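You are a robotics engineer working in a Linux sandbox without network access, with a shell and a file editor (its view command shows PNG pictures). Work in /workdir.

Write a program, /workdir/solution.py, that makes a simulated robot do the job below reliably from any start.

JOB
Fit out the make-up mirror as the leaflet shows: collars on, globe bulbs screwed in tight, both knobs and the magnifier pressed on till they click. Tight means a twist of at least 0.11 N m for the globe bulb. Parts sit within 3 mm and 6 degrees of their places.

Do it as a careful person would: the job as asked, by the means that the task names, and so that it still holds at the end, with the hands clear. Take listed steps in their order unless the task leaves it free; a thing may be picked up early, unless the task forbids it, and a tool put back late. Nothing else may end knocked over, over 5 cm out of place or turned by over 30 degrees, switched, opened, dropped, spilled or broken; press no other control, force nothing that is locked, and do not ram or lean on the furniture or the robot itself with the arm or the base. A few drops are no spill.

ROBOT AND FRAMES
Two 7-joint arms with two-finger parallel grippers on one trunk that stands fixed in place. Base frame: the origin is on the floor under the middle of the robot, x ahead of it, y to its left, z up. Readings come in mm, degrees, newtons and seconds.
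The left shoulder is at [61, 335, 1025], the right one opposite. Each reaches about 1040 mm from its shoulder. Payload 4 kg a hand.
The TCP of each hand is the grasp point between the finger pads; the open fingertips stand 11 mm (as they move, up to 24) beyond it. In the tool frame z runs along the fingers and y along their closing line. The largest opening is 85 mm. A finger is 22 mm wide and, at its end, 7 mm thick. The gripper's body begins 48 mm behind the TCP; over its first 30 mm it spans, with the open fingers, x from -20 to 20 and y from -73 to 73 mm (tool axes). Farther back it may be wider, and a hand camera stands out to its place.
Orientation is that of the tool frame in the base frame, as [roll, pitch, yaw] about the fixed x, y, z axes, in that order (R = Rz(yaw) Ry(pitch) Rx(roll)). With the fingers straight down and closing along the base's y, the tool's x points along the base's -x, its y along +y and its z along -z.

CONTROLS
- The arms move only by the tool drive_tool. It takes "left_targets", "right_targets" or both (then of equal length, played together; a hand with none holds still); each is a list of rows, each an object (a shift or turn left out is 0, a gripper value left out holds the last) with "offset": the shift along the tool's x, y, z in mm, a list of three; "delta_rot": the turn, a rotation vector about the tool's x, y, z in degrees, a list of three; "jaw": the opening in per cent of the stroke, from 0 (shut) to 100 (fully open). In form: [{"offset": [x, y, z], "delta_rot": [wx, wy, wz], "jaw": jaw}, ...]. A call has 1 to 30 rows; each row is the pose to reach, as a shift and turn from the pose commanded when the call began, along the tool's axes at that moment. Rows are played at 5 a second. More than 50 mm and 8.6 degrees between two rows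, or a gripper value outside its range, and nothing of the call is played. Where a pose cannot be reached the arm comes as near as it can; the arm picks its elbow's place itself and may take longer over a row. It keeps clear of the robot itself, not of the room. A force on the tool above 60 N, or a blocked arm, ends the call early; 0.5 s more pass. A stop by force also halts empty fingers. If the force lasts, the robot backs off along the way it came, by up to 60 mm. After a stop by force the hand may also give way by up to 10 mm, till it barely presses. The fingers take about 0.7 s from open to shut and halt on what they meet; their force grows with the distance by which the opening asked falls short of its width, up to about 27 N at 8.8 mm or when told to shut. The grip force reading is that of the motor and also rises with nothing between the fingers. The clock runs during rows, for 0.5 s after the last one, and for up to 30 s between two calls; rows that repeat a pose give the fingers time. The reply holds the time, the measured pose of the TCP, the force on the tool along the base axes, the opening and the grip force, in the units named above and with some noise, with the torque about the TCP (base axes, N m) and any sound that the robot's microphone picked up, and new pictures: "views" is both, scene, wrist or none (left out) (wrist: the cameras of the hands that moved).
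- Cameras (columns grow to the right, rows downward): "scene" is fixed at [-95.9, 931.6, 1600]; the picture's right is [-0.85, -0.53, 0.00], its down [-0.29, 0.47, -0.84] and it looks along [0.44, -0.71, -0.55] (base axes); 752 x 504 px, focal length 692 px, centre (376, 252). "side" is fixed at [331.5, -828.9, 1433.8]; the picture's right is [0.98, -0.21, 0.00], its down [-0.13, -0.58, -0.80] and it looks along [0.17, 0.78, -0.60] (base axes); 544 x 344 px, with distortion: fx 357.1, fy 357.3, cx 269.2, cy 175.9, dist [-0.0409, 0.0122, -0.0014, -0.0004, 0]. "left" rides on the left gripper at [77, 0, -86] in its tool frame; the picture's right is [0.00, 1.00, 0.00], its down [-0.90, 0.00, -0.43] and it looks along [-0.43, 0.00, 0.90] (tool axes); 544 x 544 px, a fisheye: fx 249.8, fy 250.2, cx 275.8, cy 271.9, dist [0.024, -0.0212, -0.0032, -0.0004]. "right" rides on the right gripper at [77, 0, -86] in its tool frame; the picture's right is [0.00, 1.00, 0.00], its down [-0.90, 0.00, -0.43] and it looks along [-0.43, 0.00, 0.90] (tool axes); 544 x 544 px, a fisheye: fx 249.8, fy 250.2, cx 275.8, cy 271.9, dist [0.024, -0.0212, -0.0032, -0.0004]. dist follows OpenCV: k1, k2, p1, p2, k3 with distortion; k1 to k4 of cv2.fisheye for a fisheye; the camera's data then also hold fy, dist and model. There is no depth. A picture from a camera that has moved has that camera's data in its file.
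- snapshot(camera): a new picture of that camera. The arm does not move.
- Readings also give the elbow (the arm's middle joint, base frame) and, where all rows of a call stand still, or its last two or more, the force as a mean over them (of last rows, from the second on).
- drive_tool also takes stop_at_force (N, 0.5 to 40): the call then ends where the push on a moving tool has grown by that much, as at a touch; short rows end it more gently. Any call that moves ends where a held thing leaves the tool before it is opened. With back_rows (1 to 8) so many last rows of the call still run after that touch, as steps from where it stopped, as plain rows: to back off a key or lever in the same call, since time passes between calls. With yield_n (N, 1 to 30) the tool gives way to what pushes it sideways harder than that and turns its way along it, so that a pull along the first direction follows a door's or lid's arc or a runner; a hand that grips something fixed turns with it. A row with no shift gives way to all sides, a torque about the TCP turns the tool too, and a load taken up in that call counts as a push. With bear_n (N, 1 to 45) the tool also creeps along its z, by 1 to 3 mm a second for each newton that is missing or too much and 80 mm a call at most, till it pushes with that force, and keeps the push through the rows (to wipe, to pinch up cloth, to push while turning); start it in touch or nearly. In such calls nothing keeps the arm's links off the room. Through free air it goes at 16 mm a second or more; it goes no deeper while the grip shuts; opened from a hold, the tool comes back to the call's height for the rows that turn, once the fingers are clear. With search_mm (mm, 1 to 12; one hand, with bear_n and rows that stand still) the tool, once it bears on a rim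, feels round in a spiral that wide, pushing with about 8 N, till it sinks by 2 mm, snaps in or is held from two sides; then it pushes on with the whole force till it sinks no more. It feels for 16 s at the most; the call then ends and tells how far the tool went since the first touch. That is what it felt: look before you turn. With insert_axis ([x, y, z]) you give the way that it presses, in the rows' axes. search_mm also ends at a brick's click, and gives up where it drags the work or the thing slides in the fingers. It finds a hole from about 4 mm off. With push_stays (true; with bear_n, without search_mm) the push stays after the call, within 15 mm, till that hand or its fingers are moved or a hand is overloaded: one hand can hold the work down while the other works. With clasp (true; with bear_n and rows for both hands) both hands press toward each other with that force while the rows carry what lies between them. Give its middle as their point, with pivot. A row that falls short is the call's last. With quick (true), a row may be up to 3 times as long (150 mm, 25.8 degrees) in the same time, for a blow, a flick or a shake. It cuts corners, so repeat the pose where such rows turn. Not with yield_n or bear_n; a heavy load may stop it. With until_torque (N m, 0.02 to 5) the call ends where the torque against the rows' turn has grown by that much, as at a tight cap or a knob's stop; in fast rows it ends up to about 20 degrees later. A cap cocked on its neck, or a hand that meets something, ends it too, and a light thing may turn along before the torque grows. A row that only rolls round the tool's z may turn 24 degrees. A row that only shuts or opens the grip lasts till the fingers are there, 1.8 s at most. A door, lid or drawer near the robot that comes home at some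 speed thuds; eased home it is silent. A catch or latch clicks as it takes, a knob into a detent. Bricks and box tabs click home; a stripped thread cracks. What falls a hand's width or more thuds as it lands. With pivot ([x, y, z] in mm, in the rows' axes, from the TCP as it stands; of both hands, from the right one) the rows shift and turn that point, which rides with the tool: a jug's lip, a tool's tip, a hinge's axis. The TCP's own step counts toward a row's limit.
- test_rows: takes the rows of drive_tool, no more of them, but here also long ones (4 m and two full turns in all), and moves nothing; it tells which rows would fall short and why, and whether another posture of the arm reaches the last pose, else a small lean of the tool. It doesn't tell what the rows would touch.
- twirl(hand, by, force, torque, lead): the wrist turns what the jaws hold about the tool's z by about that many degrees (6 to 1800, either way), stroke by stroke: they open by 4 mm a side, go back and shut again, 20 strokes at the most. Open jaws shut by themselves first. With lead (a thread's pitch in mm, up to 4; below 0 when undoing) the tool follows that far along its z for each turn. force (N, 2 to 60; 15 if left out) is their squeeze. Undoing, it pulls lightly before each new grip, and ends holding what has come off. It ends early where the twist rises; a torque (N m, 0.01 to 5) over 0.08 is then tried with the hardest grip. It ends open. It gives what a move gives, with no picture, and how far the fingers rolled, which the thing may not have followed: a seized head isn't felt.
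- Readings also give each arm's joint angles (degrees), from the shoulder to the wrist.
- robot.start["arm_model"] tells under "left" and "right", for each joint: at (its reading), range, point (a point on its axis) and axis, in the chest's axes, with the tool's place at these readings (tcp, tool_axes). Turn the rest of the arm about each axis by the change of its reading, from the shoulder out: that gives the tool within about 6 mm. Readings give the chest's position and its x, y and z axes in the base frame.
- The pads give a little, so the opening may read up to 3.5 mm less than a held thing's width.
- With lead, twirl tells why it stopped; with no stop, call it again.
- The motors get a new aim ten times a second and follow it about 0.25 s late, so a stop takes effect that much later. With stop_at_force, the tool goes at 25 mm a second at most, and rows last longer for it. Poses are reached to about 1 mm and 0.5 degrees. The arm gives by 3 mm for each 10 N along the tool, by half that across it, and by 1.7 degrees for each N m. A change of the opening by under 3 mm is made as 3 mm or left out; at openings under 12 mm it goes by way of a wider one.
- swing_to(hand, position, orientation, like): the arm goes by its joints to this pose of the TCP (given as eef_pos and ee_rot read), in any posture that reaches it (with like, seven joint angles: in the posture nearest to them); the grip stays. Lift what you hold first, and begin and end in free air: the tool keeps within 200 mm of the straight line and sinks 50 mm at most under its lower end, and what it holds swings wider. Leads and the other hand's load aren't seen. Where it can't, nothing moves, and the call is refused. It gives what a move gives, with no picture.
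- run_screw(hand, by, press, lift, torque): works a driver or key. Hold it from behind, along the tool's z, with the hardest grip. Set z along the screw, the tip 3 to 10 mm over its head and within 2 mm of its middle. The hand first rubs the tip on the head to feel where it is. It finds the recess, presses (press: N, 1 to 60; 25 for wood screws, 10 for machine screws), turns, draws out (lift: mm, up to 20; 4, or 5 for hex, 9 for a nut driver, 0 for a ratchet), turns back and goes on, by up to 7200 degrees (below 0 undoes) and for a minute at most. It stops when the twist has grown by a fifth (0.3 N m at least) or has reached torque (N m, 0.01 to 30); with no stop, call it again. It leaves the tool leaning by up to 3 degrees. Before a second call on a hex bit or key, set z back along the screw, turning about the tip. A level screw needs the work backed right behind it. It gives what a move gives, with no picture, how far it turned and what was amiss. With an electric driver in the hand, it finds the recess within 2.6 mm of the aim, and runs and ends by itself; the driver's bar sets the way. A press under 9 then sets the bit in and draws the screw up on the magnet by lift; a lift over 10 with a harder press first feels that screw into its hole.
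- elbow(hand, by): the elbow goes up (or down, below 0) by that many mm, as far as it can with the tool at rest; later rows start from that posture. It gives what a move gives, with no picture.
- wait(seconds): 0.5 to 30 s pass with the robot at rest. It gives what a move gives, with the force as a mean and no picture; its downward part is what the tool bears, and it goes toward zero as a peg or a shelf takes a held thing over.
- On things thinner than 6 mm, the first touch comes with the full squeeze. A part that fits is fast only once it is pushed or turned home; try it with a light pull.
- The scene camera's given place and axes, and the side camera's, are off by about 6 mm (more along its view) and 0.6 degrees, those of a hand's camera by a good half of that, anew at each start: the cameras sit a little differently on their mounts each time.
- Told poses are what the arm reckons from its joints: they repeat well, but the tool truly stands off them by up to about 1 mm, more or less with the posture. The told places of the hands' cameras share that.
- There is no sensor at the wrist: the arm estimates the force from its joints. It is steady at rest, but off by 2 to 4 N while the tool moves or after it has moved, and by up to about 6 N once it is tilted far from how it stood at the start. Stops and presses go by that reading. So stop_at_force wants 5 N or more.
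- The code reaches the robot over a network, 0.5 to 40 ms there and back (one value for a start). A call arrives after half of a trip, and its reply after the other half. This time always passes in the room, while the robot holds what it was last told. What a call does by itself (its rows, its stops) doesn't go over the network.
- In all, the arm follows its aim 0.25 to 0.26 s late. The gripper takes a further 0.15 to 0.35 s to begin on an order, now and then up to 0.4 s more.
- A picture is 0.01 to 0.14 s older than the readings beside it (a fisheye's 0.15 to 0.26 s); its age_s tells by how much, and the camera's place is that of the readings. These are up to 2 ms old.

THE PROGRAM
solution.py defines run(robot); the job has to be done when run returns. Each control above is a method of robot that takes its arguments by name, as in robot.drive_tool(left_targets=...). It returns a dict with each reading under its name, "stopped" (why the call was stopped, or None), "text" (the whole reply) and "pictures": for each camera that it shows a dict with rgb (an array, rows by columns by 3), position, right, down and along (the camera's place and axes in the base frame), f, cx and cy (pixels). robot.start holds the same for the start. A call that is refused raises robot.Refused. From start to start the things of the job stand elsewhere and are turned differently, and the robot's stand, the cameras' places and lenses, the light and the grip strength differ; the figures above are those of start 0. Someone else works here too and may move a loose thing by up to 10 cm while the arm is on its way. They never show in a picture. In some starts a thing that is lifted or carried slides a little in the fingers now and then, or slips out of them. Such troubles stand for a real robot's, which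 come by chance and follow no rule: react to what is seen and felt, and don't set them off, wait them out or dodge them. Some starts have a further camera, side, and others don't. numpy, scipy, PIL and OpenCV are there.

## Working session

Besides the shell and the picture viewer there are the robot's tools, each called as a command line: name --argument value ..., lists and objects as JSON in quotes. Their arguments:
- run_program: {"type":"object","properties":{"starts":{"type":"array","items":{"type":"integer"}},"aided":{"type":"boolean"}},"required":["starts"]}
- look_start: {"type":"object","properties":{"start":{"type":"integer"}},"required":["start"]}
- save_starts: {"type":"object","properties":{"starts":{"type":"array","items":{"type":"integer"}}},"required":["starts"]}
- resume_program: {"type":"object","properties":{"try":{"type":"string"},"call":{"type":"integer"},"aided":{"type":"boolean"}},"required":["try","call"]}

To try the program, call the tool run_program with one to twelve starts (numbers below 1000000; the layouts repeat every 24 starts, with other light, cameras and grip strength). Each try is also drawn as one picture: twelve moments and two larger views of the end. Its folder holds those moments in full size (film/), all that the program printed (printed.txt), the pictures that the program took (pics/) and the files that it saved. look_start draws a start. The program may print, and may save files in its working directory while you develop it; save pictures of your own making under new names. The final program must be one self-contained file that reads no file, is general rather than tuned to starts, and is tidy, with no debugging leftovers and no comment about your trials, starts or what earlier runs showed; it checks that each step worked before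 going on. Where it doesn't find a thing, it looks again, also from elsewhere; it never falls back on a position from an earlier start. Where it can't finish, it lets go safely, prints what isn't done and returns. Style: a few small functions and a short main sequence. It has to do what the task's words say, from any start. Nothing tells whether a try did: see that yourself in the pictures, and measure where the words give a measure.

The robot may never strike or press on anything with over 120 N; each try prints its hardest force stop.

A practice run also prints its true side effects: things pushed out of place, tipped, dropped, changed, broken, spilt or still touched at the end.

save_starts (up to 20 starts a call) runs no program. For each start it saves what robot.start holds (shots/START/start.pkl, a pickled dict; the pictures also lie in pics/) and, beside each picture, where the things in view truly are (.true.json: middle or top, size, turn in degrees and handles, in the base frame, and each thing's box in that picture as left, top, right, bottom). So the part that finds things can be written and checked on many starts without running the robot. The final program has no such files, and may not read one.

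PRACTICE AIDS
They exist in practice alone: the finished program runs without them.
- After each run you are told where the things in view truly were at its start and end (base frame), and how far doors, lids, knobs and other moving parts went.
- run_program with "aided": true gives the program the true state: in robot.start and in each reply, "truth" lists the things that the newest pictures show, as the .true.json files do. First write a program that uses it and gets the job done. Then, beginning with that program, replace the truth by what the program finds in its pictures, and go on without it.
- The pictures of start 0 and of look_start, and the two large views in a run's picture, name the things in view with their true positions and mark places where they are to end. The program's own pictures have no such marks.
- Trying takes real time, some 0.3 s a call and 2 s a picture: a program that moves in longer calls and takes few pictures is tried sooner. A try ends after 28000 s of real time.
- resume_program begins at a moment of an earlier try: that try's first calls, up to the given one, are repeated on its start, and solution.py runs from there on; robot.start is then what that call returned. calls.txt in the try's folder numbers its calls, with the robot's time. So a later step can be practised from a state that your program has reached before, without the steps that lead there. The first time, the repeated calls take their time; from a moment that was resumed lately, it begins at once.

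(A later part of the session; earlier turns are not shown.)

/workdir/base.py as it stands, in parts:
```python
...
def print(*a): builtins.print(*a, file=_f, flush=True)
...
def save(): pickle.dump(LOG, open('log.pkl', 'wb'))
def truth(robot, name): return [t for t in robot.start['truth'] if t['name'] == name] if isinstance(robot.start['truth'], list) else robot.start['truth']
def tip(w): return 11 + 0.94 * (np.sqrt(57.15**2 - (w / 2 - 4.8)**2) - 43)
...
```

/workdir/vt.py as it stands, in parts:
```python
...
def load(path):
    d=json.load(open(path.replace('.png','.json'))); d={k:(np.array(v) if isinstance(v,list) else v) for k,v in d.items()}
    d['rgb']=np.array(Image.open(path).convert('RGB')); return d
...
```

View /workdir/v/a.png

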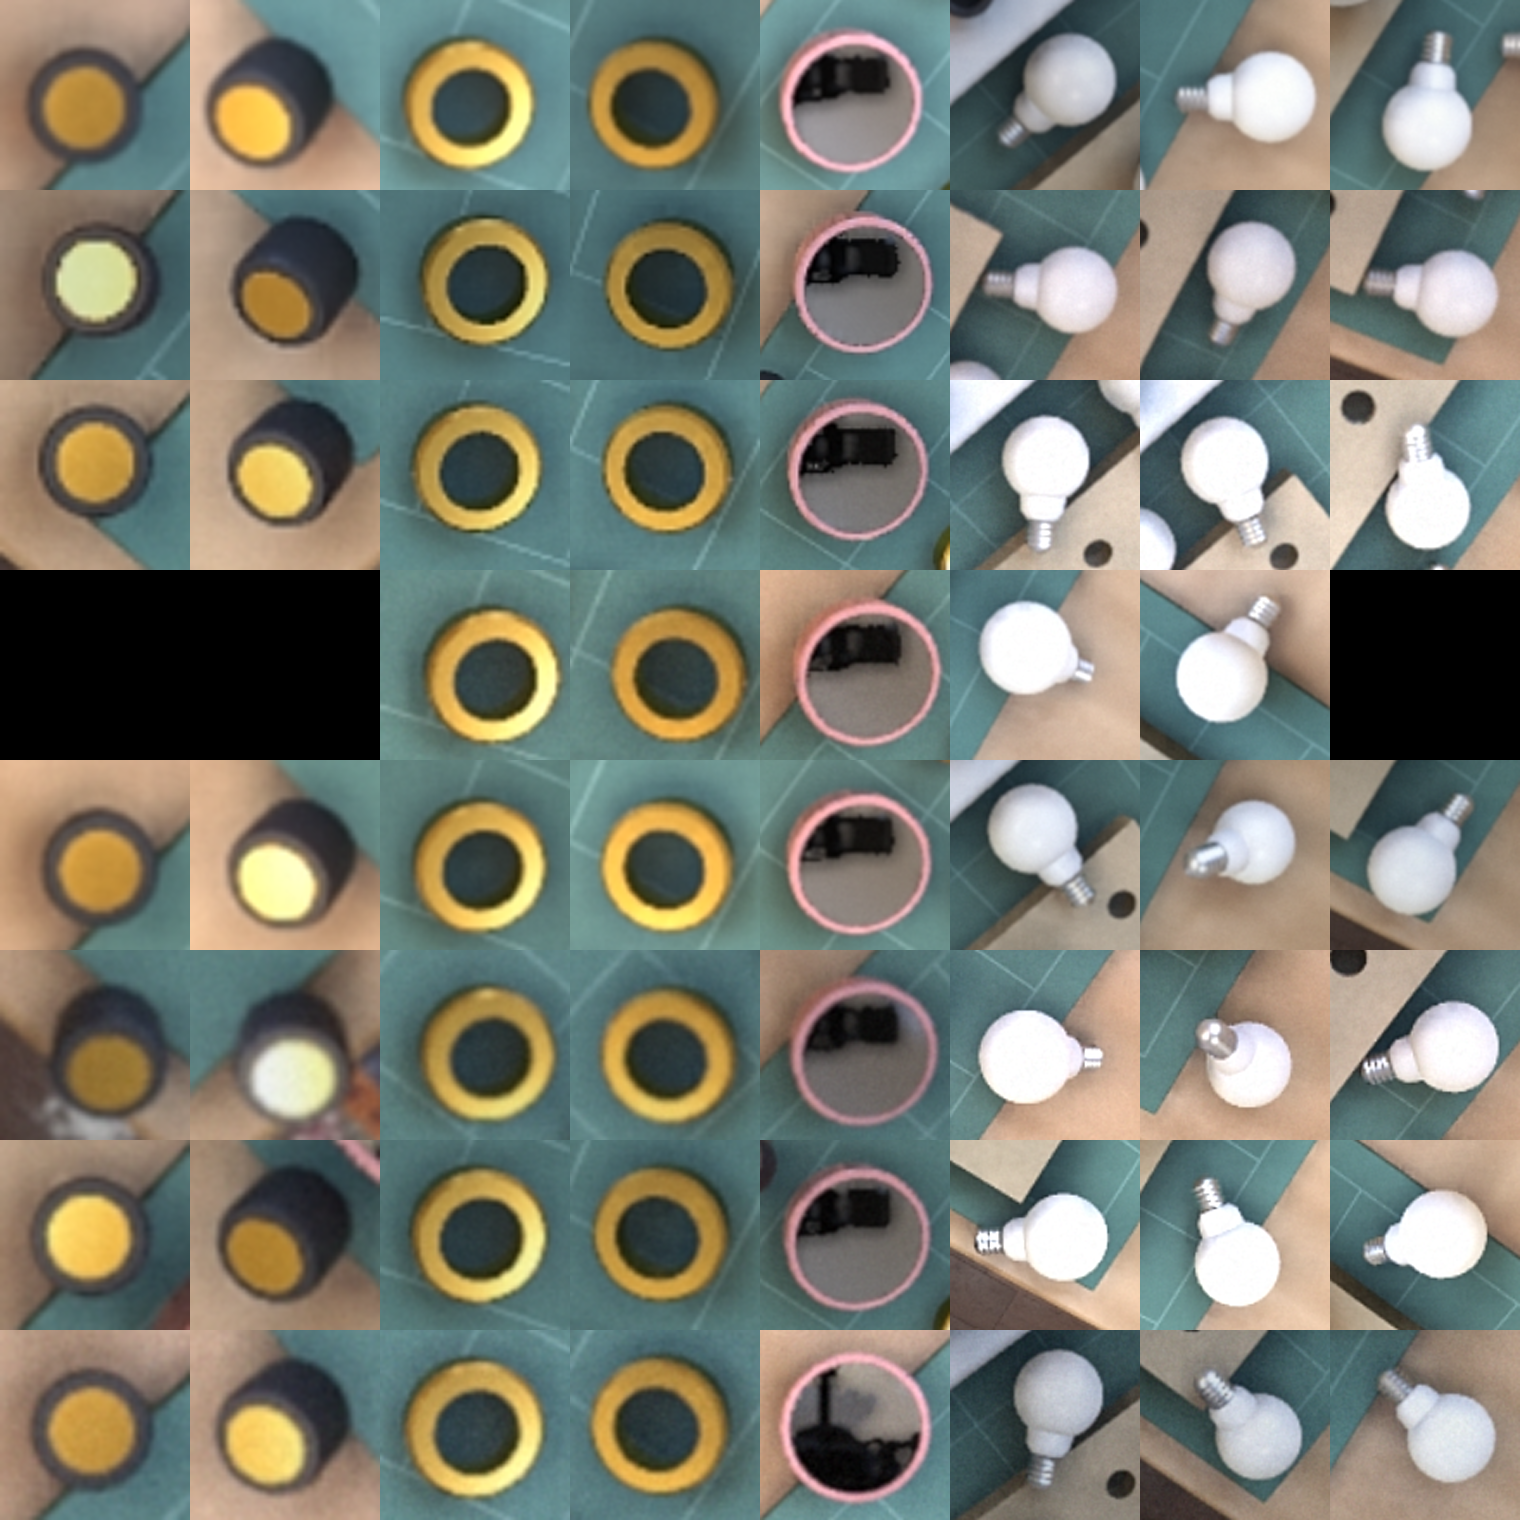

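```bash
mkdir -p /workdir/src && cd /workdir/src && cat > p1_see.py <<'E'
"""Fits out the make-up mirror: magnifier, knobs, collars, then bulbs. Lengths are in mm, angles in degrees."""
from dataclasses import dataclass
from itertools import product

import cv2
import numpy as np
from scipy.optimize import least_squares
from scipy.spatial.transform import Rotation

UP = np.array([0.0, 0.0, 1.0])
RANDOM = np.random.default_rng(0)

# Heights above the floor.
TABLE, MAT, TRAY, FRAME, SOCKET_TOP = 800, 805, 825, 833, 849
# Places on the mirror, from its middle: x away from the robot, y to the left, z above the floor.
SOCKETS = [(x, y) for y in (118, -118) for x in (95, 20, -55)]
# The edges of each round thing, as cylinders (radius, from, to) along its axis. A hole runs backwards.
EDGES = {
    'socket': [(10.8, -8, 7)],
    'magnifier': [(26, -9, 9.5), (23.3, 10, 10)],
    'knob': [(11.5, -8.5, 7), (8.2, 8.5, 8.5)],
    'collar': [(18, -5.5, 5), (11.3, 6.5, -6.5)],
    'stem': [(11, -27, -18), (7, -42, -29)],
}
# Radius and half height of the parts. A bulb's centre is that of its globe, its axis points away from its tip.
SIZES = {'magnifier': (26, 10), 'knob': (11.5, 8.5), 'collar': (18, 6.5), 'bulb': (20, 20)}
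STEM = 44


@dataclass(eq=False)
class Thing:
    kind: str
    centre: np.ndarray
    axis: np.ndarray
    score: float = 0.0


def dot(a, b):
    return np.einsum('...i,...i', a, b)


def length(v):
    return np.sqrt(dot(v, v))


def unit(v):
    return v / (length(v)[..., None] + 1e-9)


def angle(a, b):
    return np.degrees(np.arccos(np.clip(dot(unit(a), unit(b)), -1, 1)))


def turn(vector):
    return Rotation.from_rotvec(vector, degrees=True).as_matrix()


def fingertip(opening):
    """How far the fingertips stand beyond the TCP."""
    return 11 + 0.94 * (np.sqrt(57.15 ** 2 - (opening / 2 - 4.8) ** 2) - 43)


def hand_boxes(opening):
    """The hand as boxes (x, y and z ranges in the tool frame): the fingers, the palm, then camera and wrist."""
    y, z = opening / 2, fingertip(opening)
    finger = [(11, y, y + 7.5, z - 38, z), (14, y, y + 14, z - 42, z - 28), (14, y, y + 22, z - 48, z - 35),
              (20, y - 8, y + 32, z - 65, z - 43), (20, 15, 72, -100, -60)]
    boxes = [((-x, x), (s * a, s * b), (c, d)) for x, a, b, c, d in finger for s in (1, -1)]
    return boxes + [((-30, 30), (-38, 38), (-105, -62)), ((-54, -32), (-17, 17), (-121, -85)),
                    ((40, 98), (-13, 13), (-116, -85)), ((0, 81), (-45, 45), (-171, -138)),
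                    ((-38, 38), (-38, 38), (-200, -104)), ((-44, 44), (-44, 44), (-350, -200))]


def box_points(box, step):
    """Points along the twelve edges of a box."""
    grid = np.array(list(product(*[np.linspace(a, b, int(abs(b - a) / step) + 2) for a, b in box])))
    return grid[np.isclose(grid[..., None], box).any(2).sum(1) >= 2]


class View:
    """A picture of a hand's fisheye camera, with the direction and sharpness of its edges."""

    def __init__(self, picture, mount, position, rotation, opening):
        self.picture = picture
        self.correct(mount)
        self.rgb = picture['rgb'].astype(np.float32)
        free = cv2.erode((self.rgb.sum(2) > 0).astype(np.uint8) * 0 + 1, None)
        free = cv2.circle(np.zeros(self.rgb.shape[:2], np.uint8), (round(picture['cx']), round(picture['cy'])), 255, 1, -1)
        for box in hand_boxes(opening)[:11]:
            corners = self.pixel(position + box_points(box, 10) @ rotation.T)
            cv2.fillConvexPoly(free, cv2.convexHull(corners.round().astype(np.int32)), 0)
        self.free = cv2.erode(free, None).astype(np.float32)
        smooth = cv2.GaussianBlur(np.sqrt(self.rgb + 10), None, 0.7)
        gx, gy = (cv2.Scharr(smooth, -1, *order) / 32 for order in ((1, 0), (0, 1)))
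        a, b = dot(gx, gx) - dot(gy, gy), 2 * dot(gx, gy)
        strongest = cv2.dilate(np.hypot(a, b), None) + 0.03
        sharp = np.dstack([a / strongest, b / strongest, np.ones_like(a)]) * self.free[..., None]
        self.edges = {True: sharp, False: cv2.GaussianBlur(sharp, None, 1.5)}

    def correct(self, mount):
        """Moves the told camera by a shift and a turn in its own axes."""
        u, _, v = np.linalg.svd(np.stack([self.picture[k] for k in ('right', 'down', 'along')], 1))
        self.eye = self.picture['position'] + u @ v @ mount[:3]
        self.axes = u @ v @ turn(mount[3:])

    def pixel(self, points):
        lens, q = self.picture, (points - self.eye) @ self.axes
        r = length(q[..., :2]) + 1e-9
        theta = np.minimum(np.arctan2(r, q[..., 2]), 1.4)
        bent = theta * np.polyval([*lens['dist'][::-1], 1], theta ** 2) / r
        return q[..., :2] * bent[..., None] * (lens['f'], lens['fy']) + (lens['cx'], lens['cy'])

    @staticmethod
    def read(image, pixels):
        flat = pixels.astype(np.float32).reshape(-1, pixels.shape[-2], 2)
        return cv2.remap(image, flat, None, cv2.INTER_LINEAR).reshape(*pixels.shape[:-1], -1)


def outline(shape, centres, axes, eye):
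    """Points on the edges that an eye sees of a shape at many poses, with their tangents and weights."""
    centres, axes = centres[:, None], axes[:, None]
    sight = eye - centres
    if shape == 'bulb':
        axes = unit(sight)
    side = unit(np.cross(axes, sight + (0.01, 0.02, 0)))
    front, phi = np.cross(side, axes), np.linspace(0, 2 * np.pi, 24, endpoint=False)[:, None] + 0.13
    radial, tangent = np.cos(phi) * front + np.sin(phi) * side, np.cos(phi) * side - np.sin(phi) * front
    if shape == 'bulb':
        return centres + 20 * unit(radial + 20 * axes / length(sight)[..., None]), tangent, np.ones(radial.shape[:2])
    points, tangents, weights = [], [], []
    for radius, low, high in EDGES[shape]:
        lower = (dot(radial, sight) > radius) == (dot(axes, sight) > high)
        points.append(centres + radius * radial + np.where(lower, low, high)[..., None] * axes)
        tangents.append(tangent)
        weights.append(np.ones(lower.shape) * (lower * 0.5 if shape == 'stem' else 1))
        if shape == 'stem':
            heights, sides = np.array(list(product(np.linspace(low, high, 6), (1, -1)))).T[..., None]
            points.append(centres + radius * sides * side + heights * axes)
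            tangents.append(axes + 0 * heights)
            weights.append(length(np.cross(axes, unit(sight))) + 0 * heights.T)
    points, tangents, weights = (np.concatenate(x, 1) for x in (points, tangents, weights))
    if shape == 'stem':
        ray = unit(points - eye)
        hidden = (length(np.cross(ray, sight)) < 21) & (dot(points - centres, ray) > 0)
        weights = weights * ~hidden
    return points, tangents, weights


def evidence(views, shape, centres, axes, sharp=True):
    """For each pose, how well the pictures' edges follow the shape's: about 0.5 if well, below 0 if not at all."""
    total = 0
    for view in views:
        points, tangents, weights = outline(shape, centres, axes, view.eye)
        pixels = view.pixel(points)
        tx, ty = np.moveaxis(unit(view.pixel(points + tangents) - pixels), -1, 0)
        a, b, free = np.moveaxis(view.read(view.edges[sharp], pixels), -1, 0)
        total = total + (weights * (a * (ty * ty - tx * tx) - 2 * b * tx * ty - 0.15 * free)).mean(1)
    return total / len(views)


def refine(views, shape, thing, shift, lean):
    """The best fitting pose near that of the thing; shift (mm) and lean (degrees) tell how far off it may be."""
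    scale = np.r_[np.broadcast_to(shift, 3), np.full(3, np.radians(lean))]
    mean, spread = np.zeros(6), np.eye(6)
    for step in range(12):
        tries = mean + RANDOM.standard_normal((240, 6)) @ spread
        centres, axes = thing.centre + (tries * scale)[:, :3], unit(thing.axis + (tries * scale)[:, 3:])
        scores = evidence(views, shape, centres, axes, sharp=step > 2) - 0.002 * dot(tries, tries)
        best = tries[np.argsort(-scores)[:24]]
        spread = np.linalg.cholesky((best - mean).T @ (best - mean) / len(best) + 1e-6 * np.eye(6)).T
        mean = best.mean(0)
    centre, axis = thing.centre + (mean * scale)[:3], unit(thing.axis + (mean * scale)[3:])
    return Thing(thing.kind, centre, axis, evidence(views, shape, centre[None], axis[None])[0])


def grid_around(spot, reach, step):
    xs = np.arange(-reach, reach + 1, step)
    return np.stack(np.meshgrid(spot[0] + xs, spot[1] + xs, 0.0, indexing='ij'), -1)[:, :, 0]


def locate_mirror(view):
    """The mirror's rough middle and turn, found by its six dark sockets on the white frame, or None."""
    grid = grid_around((680, 0), 340, 2) + (FRAME + 8) * UP
    pixels = view.pixel(grid)
    grey = np.where(view.read(view.free, pixels)[..., 0] > 0.9, view.read(view.rgb, pixels).mean(2), 128)
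    lit = cv2.morphologyEx(cv2.blur(grey, (3, 3)), cv2.MORPH_CLOSE, np.ones((19, 19)))
    dark = np.maximum(lit - 2 * cv2.blur(grey, (7, 7)), 0) / 255
    best = (0.25, None)
    for yaw in range(-40, 41):
        shifts = (np.array(SOCKETS) @ turn(yaw * UP)[:2, :2].T / 2).round().astype(int)
        fit = np.sort([np.roll(dark, -shift, (0, 1)) for shift in shifts], 0)[1:4].mean(0)
        if fit.max() > best[0]:
            best = (fit.max(), np.r_[grid.reshape(-1, 3)[fit.argmax(), :2], yaw])
    return best


def on_mirror(pose, points):
    """Takes points from the mirror's frame to the base frame."""
    return np.asarray(points, float) @ turn(pose[2] * UP).T + (pose[0], pose[1], 0)


def calibrate(views, pose):
    """The mirror's exact pose and the error of one camera's mount, from the sockets in differently rolled views."""
    sockets = [(x, y, FRAME + 8) for x, y in SOCKETS]
    unknown = np.r_[pose, np.zeros(6)]

    def errors(x):
        for view in views:
            view.correct(x[3:])
        misses = [view.pixel(on_mirror(x, sockets[k])) - pixel for view, k, pixel in seen]
        return np.r_[np.ravel(misses), x[3:] / (12, 12, 12, 1, 1, 1)]

    for shift in (5, 1.5):
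        fits = [(view, k, refine([view], 'socket', Thing('socket', socket, UP), (shift, shift, 0), 0))
                for view in views for k, socket in enumerate(on_mirror(unknown, sockets))]
        seen = [(view, k, view.pixel(fit.centre)) for view, k, fit in fits if fit.score > 0.4]
        unknown = least_squares(errors, unknown, loss='cauchy', f_scale=shift / 2).x
    return unknown, np.median(np.abs(errors(unknown))), [round(f.score, 2) for _, _, f in fits]
E
cd /workdir && cat > t1.py <<'E'
import sys,glob,pickle,time
sys.path.insert(0,'src')
from p1_see import *
np.set_printoptions(precision=2,suppress=True,linewidth=200)
out={}
for r in sorted(glob.glob('runs/01[01]_*')):
    L=pickle.load(open(r+'/log.pkl','rb')); T=pickle.load(open(r+'/truth.pkl','rb'))
    V=lambda l,m=np.zeros(6): View(l,m,l['p'],l['R'],l['width'])
    m=np.array([t for t in T if 'mirror' in t['name']][0]['centre'])[:2]
    t0=time.time(); s,pose=locate_mirror(V(L[0])); t1=time.time()
    print(r,round(s,2),pose-np.r_[m,0],round(t1-t0,1))
    for side in ('left','right'):
        x,e,sc=calibrate([V(l) for l in L if l['tag']=='cal' and l['side']==side],pose)
        print('   ',x-np.r_[m,np.zeros(7)],round(e,2),sum(np.array(sc)>.4),np.median(sc),round(time.time()-t1,1))
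        out[r,side]=x
pickle.dump(out,open('cal.pkl','wb'))
E
python t1.py
```

```text
runs/010_start1 0.41 [3. 2. 0.] 0.5
    [ 0.69 -0.95 -0.23  3.13 -2.45 -1.68 -0.08  0.14  0.02] 0.13 17 0.63 0.5
    [ 0.14 -0.05  0.13 -1.78  0.59  5.59  0.37 -0.05 -0.1 ] 0.13 17 0.595 1.1
runs/010_start23 0.53 [ 5. -4.  0.] 0.4
    [ 0.74  0.69 -0.07 -1.25  1.36 -4.36 -0.13 -0.19 -0.01] 0.13 17 0.69 0.5
    [-0.31 -0.88 -0.32 -2.   -0.93 -2.66  0.04  0.13  0.05] 0.1 17 0.575 1.1
runs/011_start10 0.54 [7. 0. 0.] 0.4
    [-0.25  0.27  0.03  0.51  3.52 -3.88 -0.06 -0.1   0.01] 0.08 17 0.69 0.5
    [-0.44 -0.42  0.03  0.95 -2.75 -1.86  0.2  -0.   -0.04] 0.15 17 0.62 1.0
runs/011_start11 0.42 [ 1. -4.  0.] 0.4
    [-0.42 -0.15 -0.06 -2.61 -1.68  4.62 -0.2  -0.15  0.08] 0.2 17 0.665 0.5
    [-0.23 -0.47  0.17  2.27  6.04  4.64 -0.04 -0.46  0.03] 0.13 17 0.635 1.1
runs/011_start14 0.43 [ 3. -2.  0.] 0.4
    [-0.21 -0.44 -0.02 -0.83 -1.57  0.51 -0.1   0.19  0.04] 0.09 17 0.645 0.5
    [ 0.59 -1.09 -0.15  1.6   3.27  0.91 -0.16 -0.06  0.08] 0.12 17 0.62 1.1
runs/011_start18 0.41 [ 1.  0. -1.] 0.5
    [ 1.33  0.2  -0.13 -1.84 -2.75  5.07 -0.16 -0.07 -0.  ] 0.14 17 0.595 0.6
    [ 0.18 -0.23  0.32 -0.48 -2.69  7.21  0.52 -0.02 -0.04] 0.11 18 0.69 1.1
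runs/011_start2 0.47 [ 5.  0. -1.] 0.5
    [ 0.01 -0.76  0.09  1.31 -0.31  5.88 -0.3   0.02 -0.05] 0.12 17 0.655 0.6
    [-1.41 -0.36  0.1   3.95 -0.14 -1.99  0.18 -0.1   0.02] 0.07 16 0.67 1.1
runs/011_start20 0.39 [ 3.  2. -1.] 0.5
    [-0.06 -0.13 -0.33  1.41  0.94  9.33  0.12  0.   -0.12] 0.12 17 0.65 0.6
    [-0.31 -0.24 -0.14 -2.37  3.29  3.32  0.07  0.01  0.04] 0.1 17 0.65 1.1
runs/011_start3 0.42 [-3. -2.  0.] 0.5
    [-0.55 -0.19 -0.15 -1.57 -0.94 -6.88  0.02 -0.15 -0.06] 0.11 17 0.565 0.6
    [ 0.1  -1.32 -0.07 -0.14  2.4  -6.71  0.07  0.09 -0.03] 0.06 17 0.66 1.1
runs/011_start4 0.36 [3. 0. 1.] 0.5
    [ 0.02 -0.53  0.14  3.54  0.98  8.95  0.14 -0.17 -0.01] 0.1 17 0.69 0.6
    [-0.64 -0.41  0.29 -1.72  2.87 -7.72 -0.28  0.23  0.02] 0.12 17 0.59 1.1
runs/011_start5 0.41 [ 9. -2.  0.] 0.5
    [ 0.24 -0.55  0.36 -1.86  3.57  2.31 -0.43  0.2   0.22] 0.21 17 0.605 0.6
    [ 0.85 -1.04 -0.03  2.04 -0.49  2.81 -0.11  0.22  0.1 ] 0.1 17 0.69 1.1
runs/011_start7 0.41 [7. 0. 0.] 0.5
    [ 0.08 -0.94 -0.07  3.13  1.67 -2.54 -0.05 -0.14 -0.06] 0.11 16 0.685 0.5
    [ 0.58 -0.59  0.13  1.1   2.6   4.94 -0.31  0.1  -0.13] 0.16 17 0.65 1.1
runs/011_start8 0.5 [ 1. -2.  0.] 0.4
    [-0.32 -0.02  0.11 -1.59 -0.72 -4.46 -0.14  0.06  0.04] 0.06 17 0.595 0.5
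    [ 0.32 -1.86  0.3  -1.2  -3.3  -2.46  0.1   0.1   0.05] 0.13 17 0.56 1.1
runs/011_start9 0.47 [ 7. -4.  0.] 0.5
    [ 0.52 -1.37 -0.07 -0.09  1.25 -3.06 -0.35 -0.11 -0.  ] 0.1 17 0.675 0.5
    [-0.02 -0.25  0.15 -0.55 -0.78 -4.34  0.33 -0.21 -0.03] 0.08 17 0.59 1.1
```

```bash
cd /workdir/src && cat > p2_find.py <<'E'


def ground(pose, points):
    """The height of what a thing would lie on at these points: the mirror, or else the mat or table."""
    x, y, _ = np.moveaxis((points - (pose[0], pose[1], 0)) @ turn(pose[2] * UP), -1, 0)
    return np.where((abs(x) < 135) & (abs(y) < 150), FRAME, (MAT + TABLE) / 2 + 1)


def find(views, kind, pose, spot, reach):
    """All things of a kind within reach of a spot."""
    grid = grid_around(spot, reach, 2.5)
    inside = length((grid - spot)[..., :2]) <= reach
    points = grid[inside] + (ground(pose, grid[inside]) + SIZES[kind][1])[:, None] * UP
    guesses = []
    for rise in (0, 14, 28) if kind == 'bulb' else (0,):
        scores = np.zeros(inside.shape, np.float32)
        scores[inside] = evidence(views, kind, points + rise * UP, UP + 0 * points, sharp=False)
        peaks = ((scores == cv2.dilate(scores, np.ones((7, 7)))) & (scores > 0.03))[inside]
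        guesses += [Thing(kind, p + rise * UP, UP, s) for p, s in zip(points[peaks], scores[inside][peaks])]
    found = []
    for guess in sorted(guesses, key=lambda g: -g.score)[:12]:
        if all(length(guess.centre - other.centre) > 20 for other in found):
            thing = refine(views, kind, guess, (2, 2, 4), 12)
            thing.coarse = guess.score
            found.append(thing)
    return found


def find_axis(views, bulb):
    """The way that a bulb points, found by the outline of its stem."""
    axes = unit(RANDOM.standard_normal((3000, 3)))
    axes = axes[bulb.centre[2] - STEM * axes[:, 2] > TABLE]
    scores = evidence(views, 'stem', bulb.centre + 0 * axes, axes, sharp=False)
    return refine(views, 'stem', Thing('bulb', bulb.centre, axes[scores.argmax()]), 0, 4)
E
cd /workdir && cat > t2.py <<'E'
import sys,glob,pickle,time
exec(open('src/p1_see.py').read()+open('src/p2_find.py').read())
np.set_printoptions(precision=1,suppress=True,linewidth=200)
cal=pickle.load(open('cal.pkl','rb'))
KN={'brass collar':'collar','dimmer knob':'knob','spot magnifier':'magnifier','globe bulb':'bulb'}
rows=[]
for r in sorted(glob.glob('runs/01[01]_*')):
    L=pickle.load(open(r+'/log.pkl','rb')); T=pickle.load(open(r+'/truth.pkl','rb'))
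    V=lambda l: View(l,cal[r,l['side']][3:],l['p'],l['R'],l['width'])
    C=[l for l in L if l['tag']=='close']; t0=time.time()
    for a,b in zip(C[::2],C[1::2]):
        vs=[V(a),V(b)]; spot=np.array(a['thing']['centre'])
        for kind in (('bulb',) if a['side']=='right' else ('collar','knob','magnifier')):
            F=find(vs,kind,cal[r,a['side']],spot,90)
            for f in F:
                ts=[t for t in T if KN.get(t['name'])==kind]; t=min(ts,key=lambda t:length(np.array(t['centre'])-f.centre))
                c=f.centre; ax=f.axis; s2=0
                if kind=='bulb' and f.score>.2:
                    g=find_axis(vs,f); ax=g.axis if f.centre[2]<845 else UP; s2=g.score; c=c-12*ax
                e=c-t['centre']
                rows.append((r,kind,length(e)<14,f.coarse,f.score,e,angle(ax,UP),t['tilt'],length(np.array(t['centre'])-spot)<1,s2,c))
    print(r,round(time.time()-t0,1))
pickle.dump(rows,open('t2.pkl','wb'))
for kind in SIZES:
    g=[x for x in rows if x[1]==kind and x[2]]; b=[x for x in rows if x[1]==kind and not x[2]]
    print(kind,len(g),'true score',np.sort([x[4] for x in g])[:8]*100,'coarse',np.sort([x[3] for x in g])[:5]*100,'false',len(b),np.sort([x[4] for x in b])[-8:]*100)
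    g=[x for x in g if x[8]]
    print('   target',len(g),'score',np.sort([x[4] for x in g])[:3]*100,'err mean',np.mean([x[5] for x in g],0),'sd',np.std([x[5] for x in g],0),'max',np.abs([x[5] for x in g]).max(0),'tilt',np.array([x[6]-x[7] for x in g]))
E
python t2.py
```

```text
runs/010_start1 3.5
runs/010_start23 3.4
runs/011_start10 3.8
runs/011_start11 1.5
runs/011_start14 3.7
runs/011_start18 3.3
runs/011_start2 2.6
runs/011_start20 3.6
runs/011_start3 2.8
runs/011_start4 3.2
runs/011_start5 2.8
runs/011_start7 2.8
runs/011_start8 3.1
runs/011_start9 3.4
magnifier 23 true score [29.5 33.5 40.1 46.3 46.7 47.7 49.4 49.8] coarse [ 7.6 15.1 18.1 19.9 21.6] false 81 [20.6 20.6 22.1 22.1 22.4 22.8 22.9 24.7]
   target 14 score [49.8 50.  50.7] err mean [ 0.2 -0.4 -0.8] sd [0.6 0.5 0.3] max [1.5 0.9 1.5] tilt [ 0.9  1.   3.1  3.4  2.5  0.7  2.9 -4.   4.3 -4.3  1.8  2.2  4.   2.8]
knob 33 true score [49.2 50.8 51.9 53.2 54.1 56.4 56.6 57.2] coarse [ 3.1 14.8 15.4 16.5 16.9] false 110 [31.  31.2 31.2 31.2 31.3 32.2 33.3 34.3]
   target 11 score [54.1 56.4 57.5] err mean [-0.  -0.1  0.2] sd [0.5 0.5 0.5] max [1.1 1.1 0.9] tilt [-1.5  2.   1.  -0.8  1.   1.6  0.9  0.9 -0.   2.2  2.8]
collar 83 true score [17.2 19.6 37.  38.8 39.8 40.2 41.  41.6] coarse [5.  5.4 6.  6.3 7. ] false 34 [23.4 25.  25.4 25.9 27.2 27.3 28.6 29.7]
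   target 17 score [44.7 45.6 46. ] err mean [ 0.1 -0.1  0.1] sd [0.6 0.4 0.8] max [1.3 0.8 1.8] tilt [1.3 3.  0.5 0.5 3.  3.8 1.6 1.4 0.6 0.8 2.  2.9 0.8 1.5 3.7 4.4 1. ]
bulb 82 true score [18.1 21.5 26.8 27.5 28.1 40.9 41.  41.7] coarse [3.8 4.  4.1 4.3 4.5] false 38 [15.5 15.8 17.6 19.2 20.8 21.  53.  53.5]
   target 43 score [21.5 27.5 46.2] err mean [ 0.4 -0.3  0.1] sd [1.7 1.9 2.3] max [9.9 8.2 9. ] tilt [  -4.1   -5.    -2.3   -2.1   -3.9   -4.1   -0.9    3.3   -7.4   -6.9  -10.3  -64.4    7.3   -5.7   -2.8   40.5   -3.6   -4.2   -5.     4.3  -26.1   -8.6   -1.5   -7.3   -8.4   -7.5   -3.1   -4.7
   65.4   -4.1   -4.2   -3.9   -5.5   -4.    -6.4   -2.5   -3.8   -4.8   -6.5   -2.  -102.     1.8   -3.9]
```

```bash
cd /workdir && cat > t3.py <<'E'
import sys,glob,pickle,time
exec(open('src/p1_see.py').read()+open('src/p2_find.py').read())
from PIL import Image
np.set_printoptions(precision=1,suppress=True,linewidth=200)
cal=pickle.load(open('cal.pkl','rb'))
def tile(v,things,h=55,S=220):
    u=v.pixel(things[0][1].centre).round().astype(int); k=S/(2*h)
    im=cv2.resize(np.ascontiguousarray(np.pad(v.rgb,((h,h),(h,h),(0,0)))[u[1]:u[1]+2*h,u[0]:u[0]+2*h]).astype(np.uint8),(S,S),interpolation=cv2.INTER_CUBIC)
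    for sh,t in things:
        P,_,w=outline(sh,t.centre[None],t.axis[None],v.eye)
        for q in ((v.pixel(P[0][w[0]>0])-u+h+.5)*k-.5): cv2.circle(im,tuple((q*16).round().astype(int)),16,(255,0,0),-1,cv2.LINE_AA,4)
    return im
if __name__=='__main__':
  tiles=[]
  for r in sorted(glob.glob('runs/01[01]_*')):
    L=pickle.load(open(r+'/log.pkl','rb'))
    V=lambda l: View(l,cal[r,l['side']][3:],l['p'],l['R'],l['width'])
    C=[l for l in L if l['tag']=='close' and l['side']=='right']
    for a,b in zip(C[::2],C[1::2]):
        vs=[V(a),V(b)]; t=a['thing']; spot=np.array(t['centre'])
        F=find(vs,'bulb',cal[r,a['side']],spot,30); f=max(F,key=lambda f:f.score); g=find_axis(vs,f)
        e=f.centre-12*g.axis-spot; bad=abs(angle(g.axis,UP)-t['tilt'])>8 or f.score<.35
        print(r,t['tilt'],round(angle(g.axis,UP)-t['tilt'],1),round(f.score,2),round(g.score,2),e,f.centre,'BAD'*int(bad))
        if bad or len(tiles)<4: tiles+=[tile(v,[('bulb',f),('stem',g)]) for v in vs]
  tiles+=[tiles[0]*0]*(-len(tiles)%6)
  Image.fromarray(np.vstack([np.hstack(tiles[i:i+6]) for i in range(0,len(tiles),6)])).save('v/a.png')
E
python t3.py
```

```text
runs/010_start1 77 -4.0 0.6 0.11 [0.8 0.9 0.1] [ 679.2 -257.   825.6] 
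runs/010_start1 79 -7.1 0.55 0.06 [ 1.  -0.5 -0.6] [ 713.8 -500.3  820.1] 
runs/010_start1 77 -2.3 0.54 0.1 [-0.7 -0.3 -0.5] [ 641.7 -452.   824.6] 
runs/010_start23 77 -2.1 0.52 0.12 [ 0.4 -0.1 -1.4] [ 721.4 -504.6  823.8] 
runs/010_start23 77 -3.7 0.55 0.11 [ 1.1 -0.2 -0.6] [ 647.4 -486.5  824.8] 
runs/010_start23 78 -4.1 0.54 0.11 [ 0.3 -0.2  0.2] [ 561.7 -505.2  824.5] 
runs/011_start10 102 0.4 0.53 0.06 [-0.4  0.2  2. ] [ 645.8 -262.4  825.4] 
runs/011_start10 102 65.7 0.55 0.02 [ 2.4  9.3 10.8] [ 706.7 -259.6  825. ] BAD
runs/011_start10 102 -6.9 0.54 0.05 [-0.9  0.5  0.2] [ 613.1 -434.5  825.1] 
runs/011_start10 77 -7.0 0.55 0.1 [-1.2  0.8 -1. ] [ 547.6 -455.5  825.1] 
runs/011_start11 63 -10.9 0.59 0.04 [-0.5  1.3 -0.4] [ 650.9 -465.2  826. ] BAD
runs/011_start14 103 -49.5 0.53 0.04 [-0.   1.1 -7.7] [ 738.9 -259.5  826.5] BAD
runs/011_start14 131 -6.0 0.53 0.01 [ 0.3 -0.6 -0.8] [ 685.8 -504.8  820.3] 
runs/011_start14 77 -5.8 0.57 0.08 [ 0.1 -1.5  0.2] [ 594.9 -445.9  826.1] 
runs/011_start18 63 0.8 0.55 0.02 [-0.7 -0.2  0.4] [ 719.5 -414.2  824.7] 
runs/011_start18 130 4.1 0.52 0.0 [-0.3 -0.5  0.6] [ 569.  -447.9  819.3] 
runs/011_start18 78 -3.4 0.56 0.07 [ 0.7  0.5 -0.1] [ 632.4 -390.8  824.1] 
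runs/011_start2 69 -4.2 0.58 0.03 [-0.1 -0.2  0.3] [ 536.9 -431.5  825.4] 
runs/011_start2 77 -4.7 0.53 0.07 [-1.8  0.1 -0.7] [ 645.8 -461.4  825. ] 
runs/011_start20 98 1.8 0.54 0.07 [ 0.6 -0.3  0.8] [ 685.3 -212.2  824.8] 
runs/011_start20 102 13.6 0.54 0.04 [-0.7 -0.9  3.6] [ 598.4 -390.7  824.4] BAD
runs/011_start20 79 -8.5 0.56 0.06 [-0.  -0.8 -1.5] [ 704.9 -462.   819.5] BAD
runs/011_start20 77 -2.9 0.57 0.09 [ 0.3 -0.5 -0.9] [ 767.1 -394.7  824.4] 
runs/011_start3 78 -5.7 0.49 0.05 [-0.7 -0.8 -0.7] [ 752.6 -267.7  823.9] 
runs/011_start3 77 -8.5 0.56 0.04 [-0.9 -0.7 -2.1] [ 595.  -525.5  819.3] BAD
runs/011_start3 77 -7.6 0.53 0.08 [-1.  -0.9 -1.9] [ 741.8 -466.6  824.3] 
runs/011_start4 71 -2.8 0.58 0.09 [ 0.6 -0.   0. ] [ 698.3 -355.   825.5] 
runs/011_start4 71 -4.7 0.6 0.08 [-0.2  0.1 -0.9] [ 628.8 -364.3  825. ] 
runs/011_start5 103 65.4 0.52 0.02 [2.9 8.2 9. ] [ 712.  -211.7  824.3] BAD
runs/011_start5 77 -4.1 0.53 0.07 [ 1.3 -0.5 -1.3] [ 729.2 -418.7  824.2] 
runs/011_start5 77 -4.1 0.46 0.04 [ 1.2 -0.7 -0.2] [ 585.3 -479.   820.3] 
runs/011_start7 102 -4.1 0.49 0.08 [ 1.2 -0.8 -0.2] [ 630.9 -161.9  824.2] 
runs/011_start7 77 -5.5 0.52 0.08 [ 0.1 -0.7 -2. ] [ 705.9 -365.5  823.8] 
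runs/011_start7 77 -4.1 0.55 0.08 [ 0.6 -1.1 -1.2] [ 610.  -368.3  824.4] 
runs/011_start8 78 -6.3 0.56 0.07 [ 0.8 -1.3  0.1] [ 512.1 -204.8  824.9] 
runs/011_start8 96 -2.5 0.52 0.07 [-0.7 -1.1  0. ] [ 487.3 -398.8  824.3] 
runs/011_start8 77 -3.7 0.57 0.11 [ 0.2 -1.2 -0.4] [ 574.9 -396.4  825. ] 
runs/011_start8 77 -4.6 0.55 0.07 [-0.2 -2.  -0.9] [ 718.6 -328.8  824.7] 
runs/011_start9 78 -6.5 0.6 0.08 [ 0.3  0.9 -0.1] [ 493.4 -113.5  824.7] 
runs/011_start9 102 -2.1 0.49 0.08 [0.1 0.  0.8] [ 663.3 -112.5  824.7] 
runs/011_start9 77 1.9 0.55 0.09 [-0.6 -0.4  1. ] [ 565.1 -300.   825.3] 
runs/011_start9 77 -3.7 0.54 0.07 [ 0.1 -0.2  0. ] [ 699.8 -306.9  825.5] 
```

View /workdir/v/a.png

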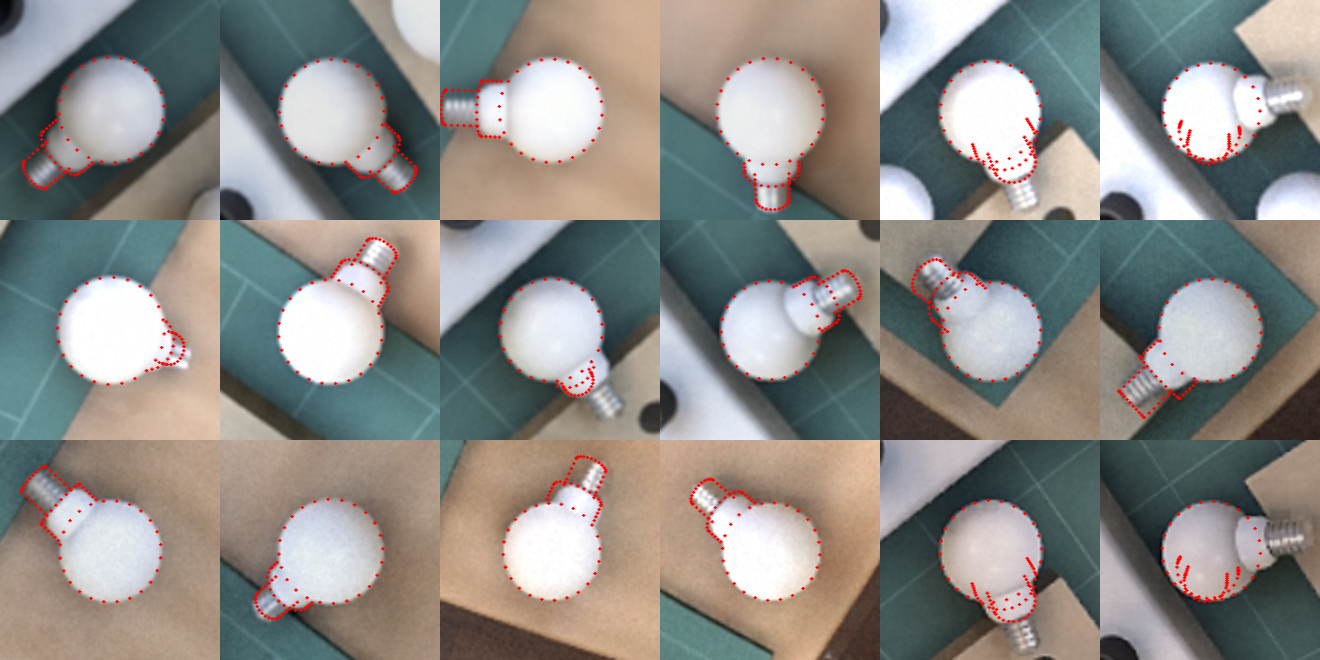

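```bash
cd /workdir && cat > t4.py <<'E'
from t3 import *
ims=[]
for r in sorted(glob.glob('runs/01[01]_*')):
    L=pickle.load(open(r+'/log.pkl','rb'))
    V=lambda l: View(l,cal[r,l['side']][3:],l['p'],l['R'],l['width'])
    C=[l for l in L if l['tag']=='close' and l['side']=='right']
    for a,b in zip(C[::2],C[1::2]):
        t=a['thing']
        if not 76<t['tilt']<80: continue
        vs=[V(a),V(b)]; spot=np.array(t['centre'])
        F=find(vs,'bulb',cal[r,a['side']],spot,30); f=max(F,key=lambda f:f.score); g=find_axis(vs,f)
        ax=unit(g.axis*[1,1,0])*np.sin(np.radians(t['tilt']))+UP*np.cos(np.radians(t['tilt']))
        for v in vs:
            ray=unit(f.centre-v.eye)
            if abs(angle(ray,ax)-90)>14: continue
            s=unit(np.cross(ax,ray)); H,S=np.meshgrid(np.arange(-50,25,.1),np.arange(-25,25,.1))
            P=f.centre+H[...,None]*ax+S[...,None]*s
            ims.append(v.read(v.rgb,v.pixel(P))); print(r,round(angle(ray,ax)))
out=[np.mean(ims,0)]+ims[:5]
out=[np.ascontiguousarray(o.astype(np.uint8)) for o in out]
for o in out:
    for x in range(0,750,50):
        for y in range(0,500,50): cv2.circle(o,(x,y),2,(255,0,0) if x!=500 and y!=250 else (0,0,255),-1)
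Image.fromarray(np.vstack([np.hstack(out[i:i+2]) for i in (0,2)])).save('v/a.png')
E
python t4.py | wc -l
```

```text
32
```

View /workdir/v/a.png

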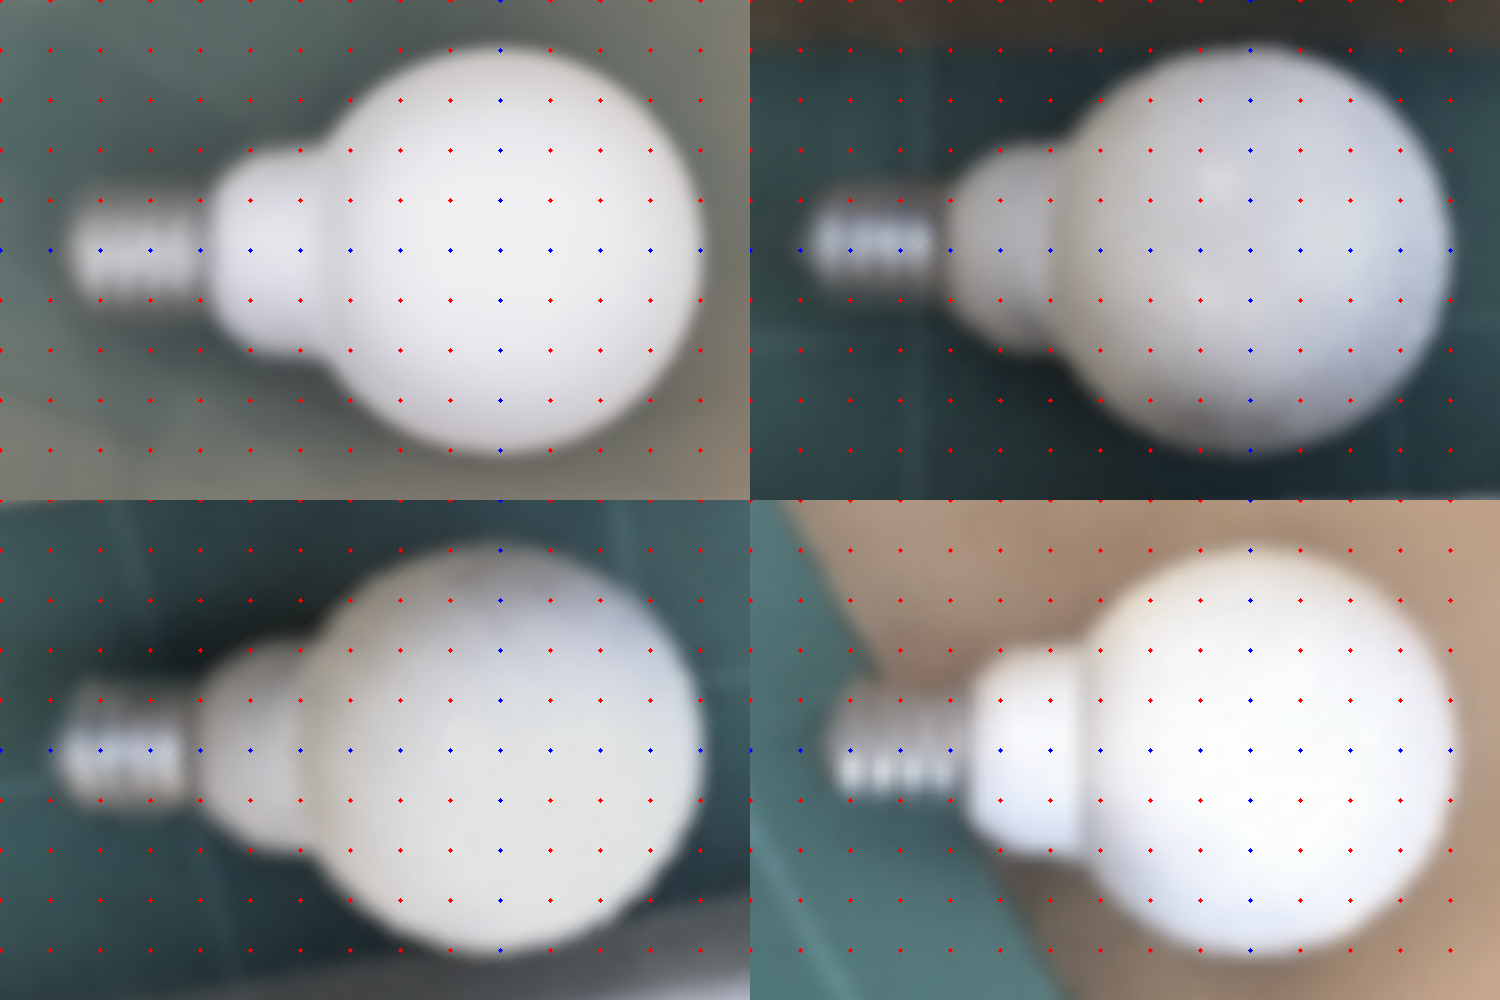

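```bash
cd /workdir && cat > t5.py <<'E'
from t3 import *
BALLS=np.array([(0,20.2),(-21,10.4),(-31,6.5),(-34,6.5),(-37,6.5)])
PHI=np.linspace(0,2*np.pi,24,endpoint=False)[:,None]+.13
def stem_outline(c,axes,eye):
    ray=unit(c-eye); side=unit(np.cross(axes,ray))[:,None]; up=np.cross(side,ray)
    radial=np.cos(PHI)*up+np.sin(PHI)*side; tang=np.cos(PHI)*side-np.sin(PHI)*up
    cs=c+BALLS[:,:1]*axes[:,None]
    P=np.concatenate([cs[:,k,None]+BALLS[k,1]*radial for k in range(1,5)],1); T=np.tile(tang,(1,4,1)); N=np.tile(radial,(1,4,1))
    rays=unit(P-eye); w=np.repeat(BALLS[1:,1],24)/10*np.ones(P.shape[:2])
    for k in range(5):
        ins=length(np.cross(rays,cs[:,k,None]-eye))<BALLS[k,1]-(0.15 if k else -1)
        if k==0: ins&=(dot(P-c,rays)>0)|(length(P-c)<21)
        w=w*~ins
    return P,T,N,w,cs
def stem_ev(views,c,axes,sharp,lam):
    tot=0
    for v in views:
        P,T,N,w,cs=stem_outline(c,axes,v.eye)
        px=v.pixel(P); tx,ty=np.moveaxis(unit(v.pixel(P+T)-px),-1,0)
        a,b,free=np.moveaxis(v.read(v.edges[sharp],px),-1,0)
        e=a*(ty*ty-tx*tx)-2*b*tx*ty-.15*free
        if lam:
            if not hasattr(v,'pale'):
                ch=np.log(cv2.GaussianBlur(v.rgb,None,.8)+10); ch-=ch.mean(2,keepdims=True)
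                ref=v.read(ch,v.pixel(c[None,None]+RANDOM.uniform(-8,8,(1,30,3)))).mean((0,1))
                v.pale=np.exp(-length(ch-ref)/.12).astype(np.float32)
            e=e+lam*free*(v.read(v.pale,v.pixel(P-2.5*N))-v.read(v.pale,v.pixel(P+2*N)))[...,0]
        tot=tot+(w*e).mean(1)
    return tot/len(views)
def axis_fit(views,c,lam):
    axes=unit(RANDOM.standard_normal((3000,3))); axes=axes[c[2]-STEM*axes[:,2]>TABLE]
    s=stem_ev(views,c,axes,False,lam); a=axes[s.argmax()]
    for sp in (.08,.04,.02,.01):
        axes=unit(a+sp*RANDOM.standard_normal((200,3))); s=stem_ev(views,c,axes,True,lam); a=unit(axes[np.argsort(-s)[:10]].mean(0))
    return a,s.max()
if __name__=='__main__':
  res=[]
  for r in sorted(glob.glob('runs/01[01]_*')):
    L=pickle.load(open(r+'/log.pkl','rb'))
    V=lambda l: View(l,cal[r,l['side']][3:],l['p'],l['R'],l['width'])
    C=[l for l in L if l['tag']=='close' and l['side']=='right']
    for a,b in zip(C[::2],C[1::2]):
        vs=[V(a),V(b)]; t=a['thing']; spot=np.array(t['centre'])
        F=find(vs,'bulb',cal[r,a['side']],spot,30); f=max(F,key=lambda f:f.score)
        fits=[axis_fit(vs,f.centre,lam) for lam in (0,1,3)]
        row=[angle(ax,UP)-t['tilt'] for ax,s in fits]; res.append(row)
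        if np.abs(row).max()>4: print(r,t['tilt'],np.array(row),np.array([s*100 for a,s in fits]),np.array([angle(fits[0][0],x[0]) for x in fits[1:]]))
  print(np.median(res,0),np.std(res,0))
E
python t5.py
```

```text
runs/010_start1 77 [2.  2.2 4.4] [12.2 27.1 58.3] [0.3 2.4]
runs/010_start23 77 [4.1 4.6 6.7] [13.9 23.7 44.5] [0.5 2.6]
runs/010_start23 77 [1.8 2.7 5.7] [12.5 21.1 39.3] [0.9 3.9]
runs/011_start10 102 [-4.6 -4.1 -2.1] [ 8.6 17.5 36. ] [0.6 2.6]
runs/011_start10 102 [2.9 4.  2.8] [ 7.  17.  37.6] [1.3 1.2]
runs/011_start14 103 [9.7 8.8 6.3] [ 5.9 15.  34.3] [1.  3.4]
runs/011_start20 102 [-2.2  7.3  4.7] [ 6.2 16.2 37.5] [9.6 7. ]
runs/011_start20 79 [2.2 2.5 5.4] [ 9.5 19.7 40.9] [0.3 3.2]
runs/011_start5 103 [0.8 2.7 6.6] [ 5.  12.8 29.9] [1.8 5.8]
[0.8 1.4 2.3] [2.3 2.4 2.3]
```

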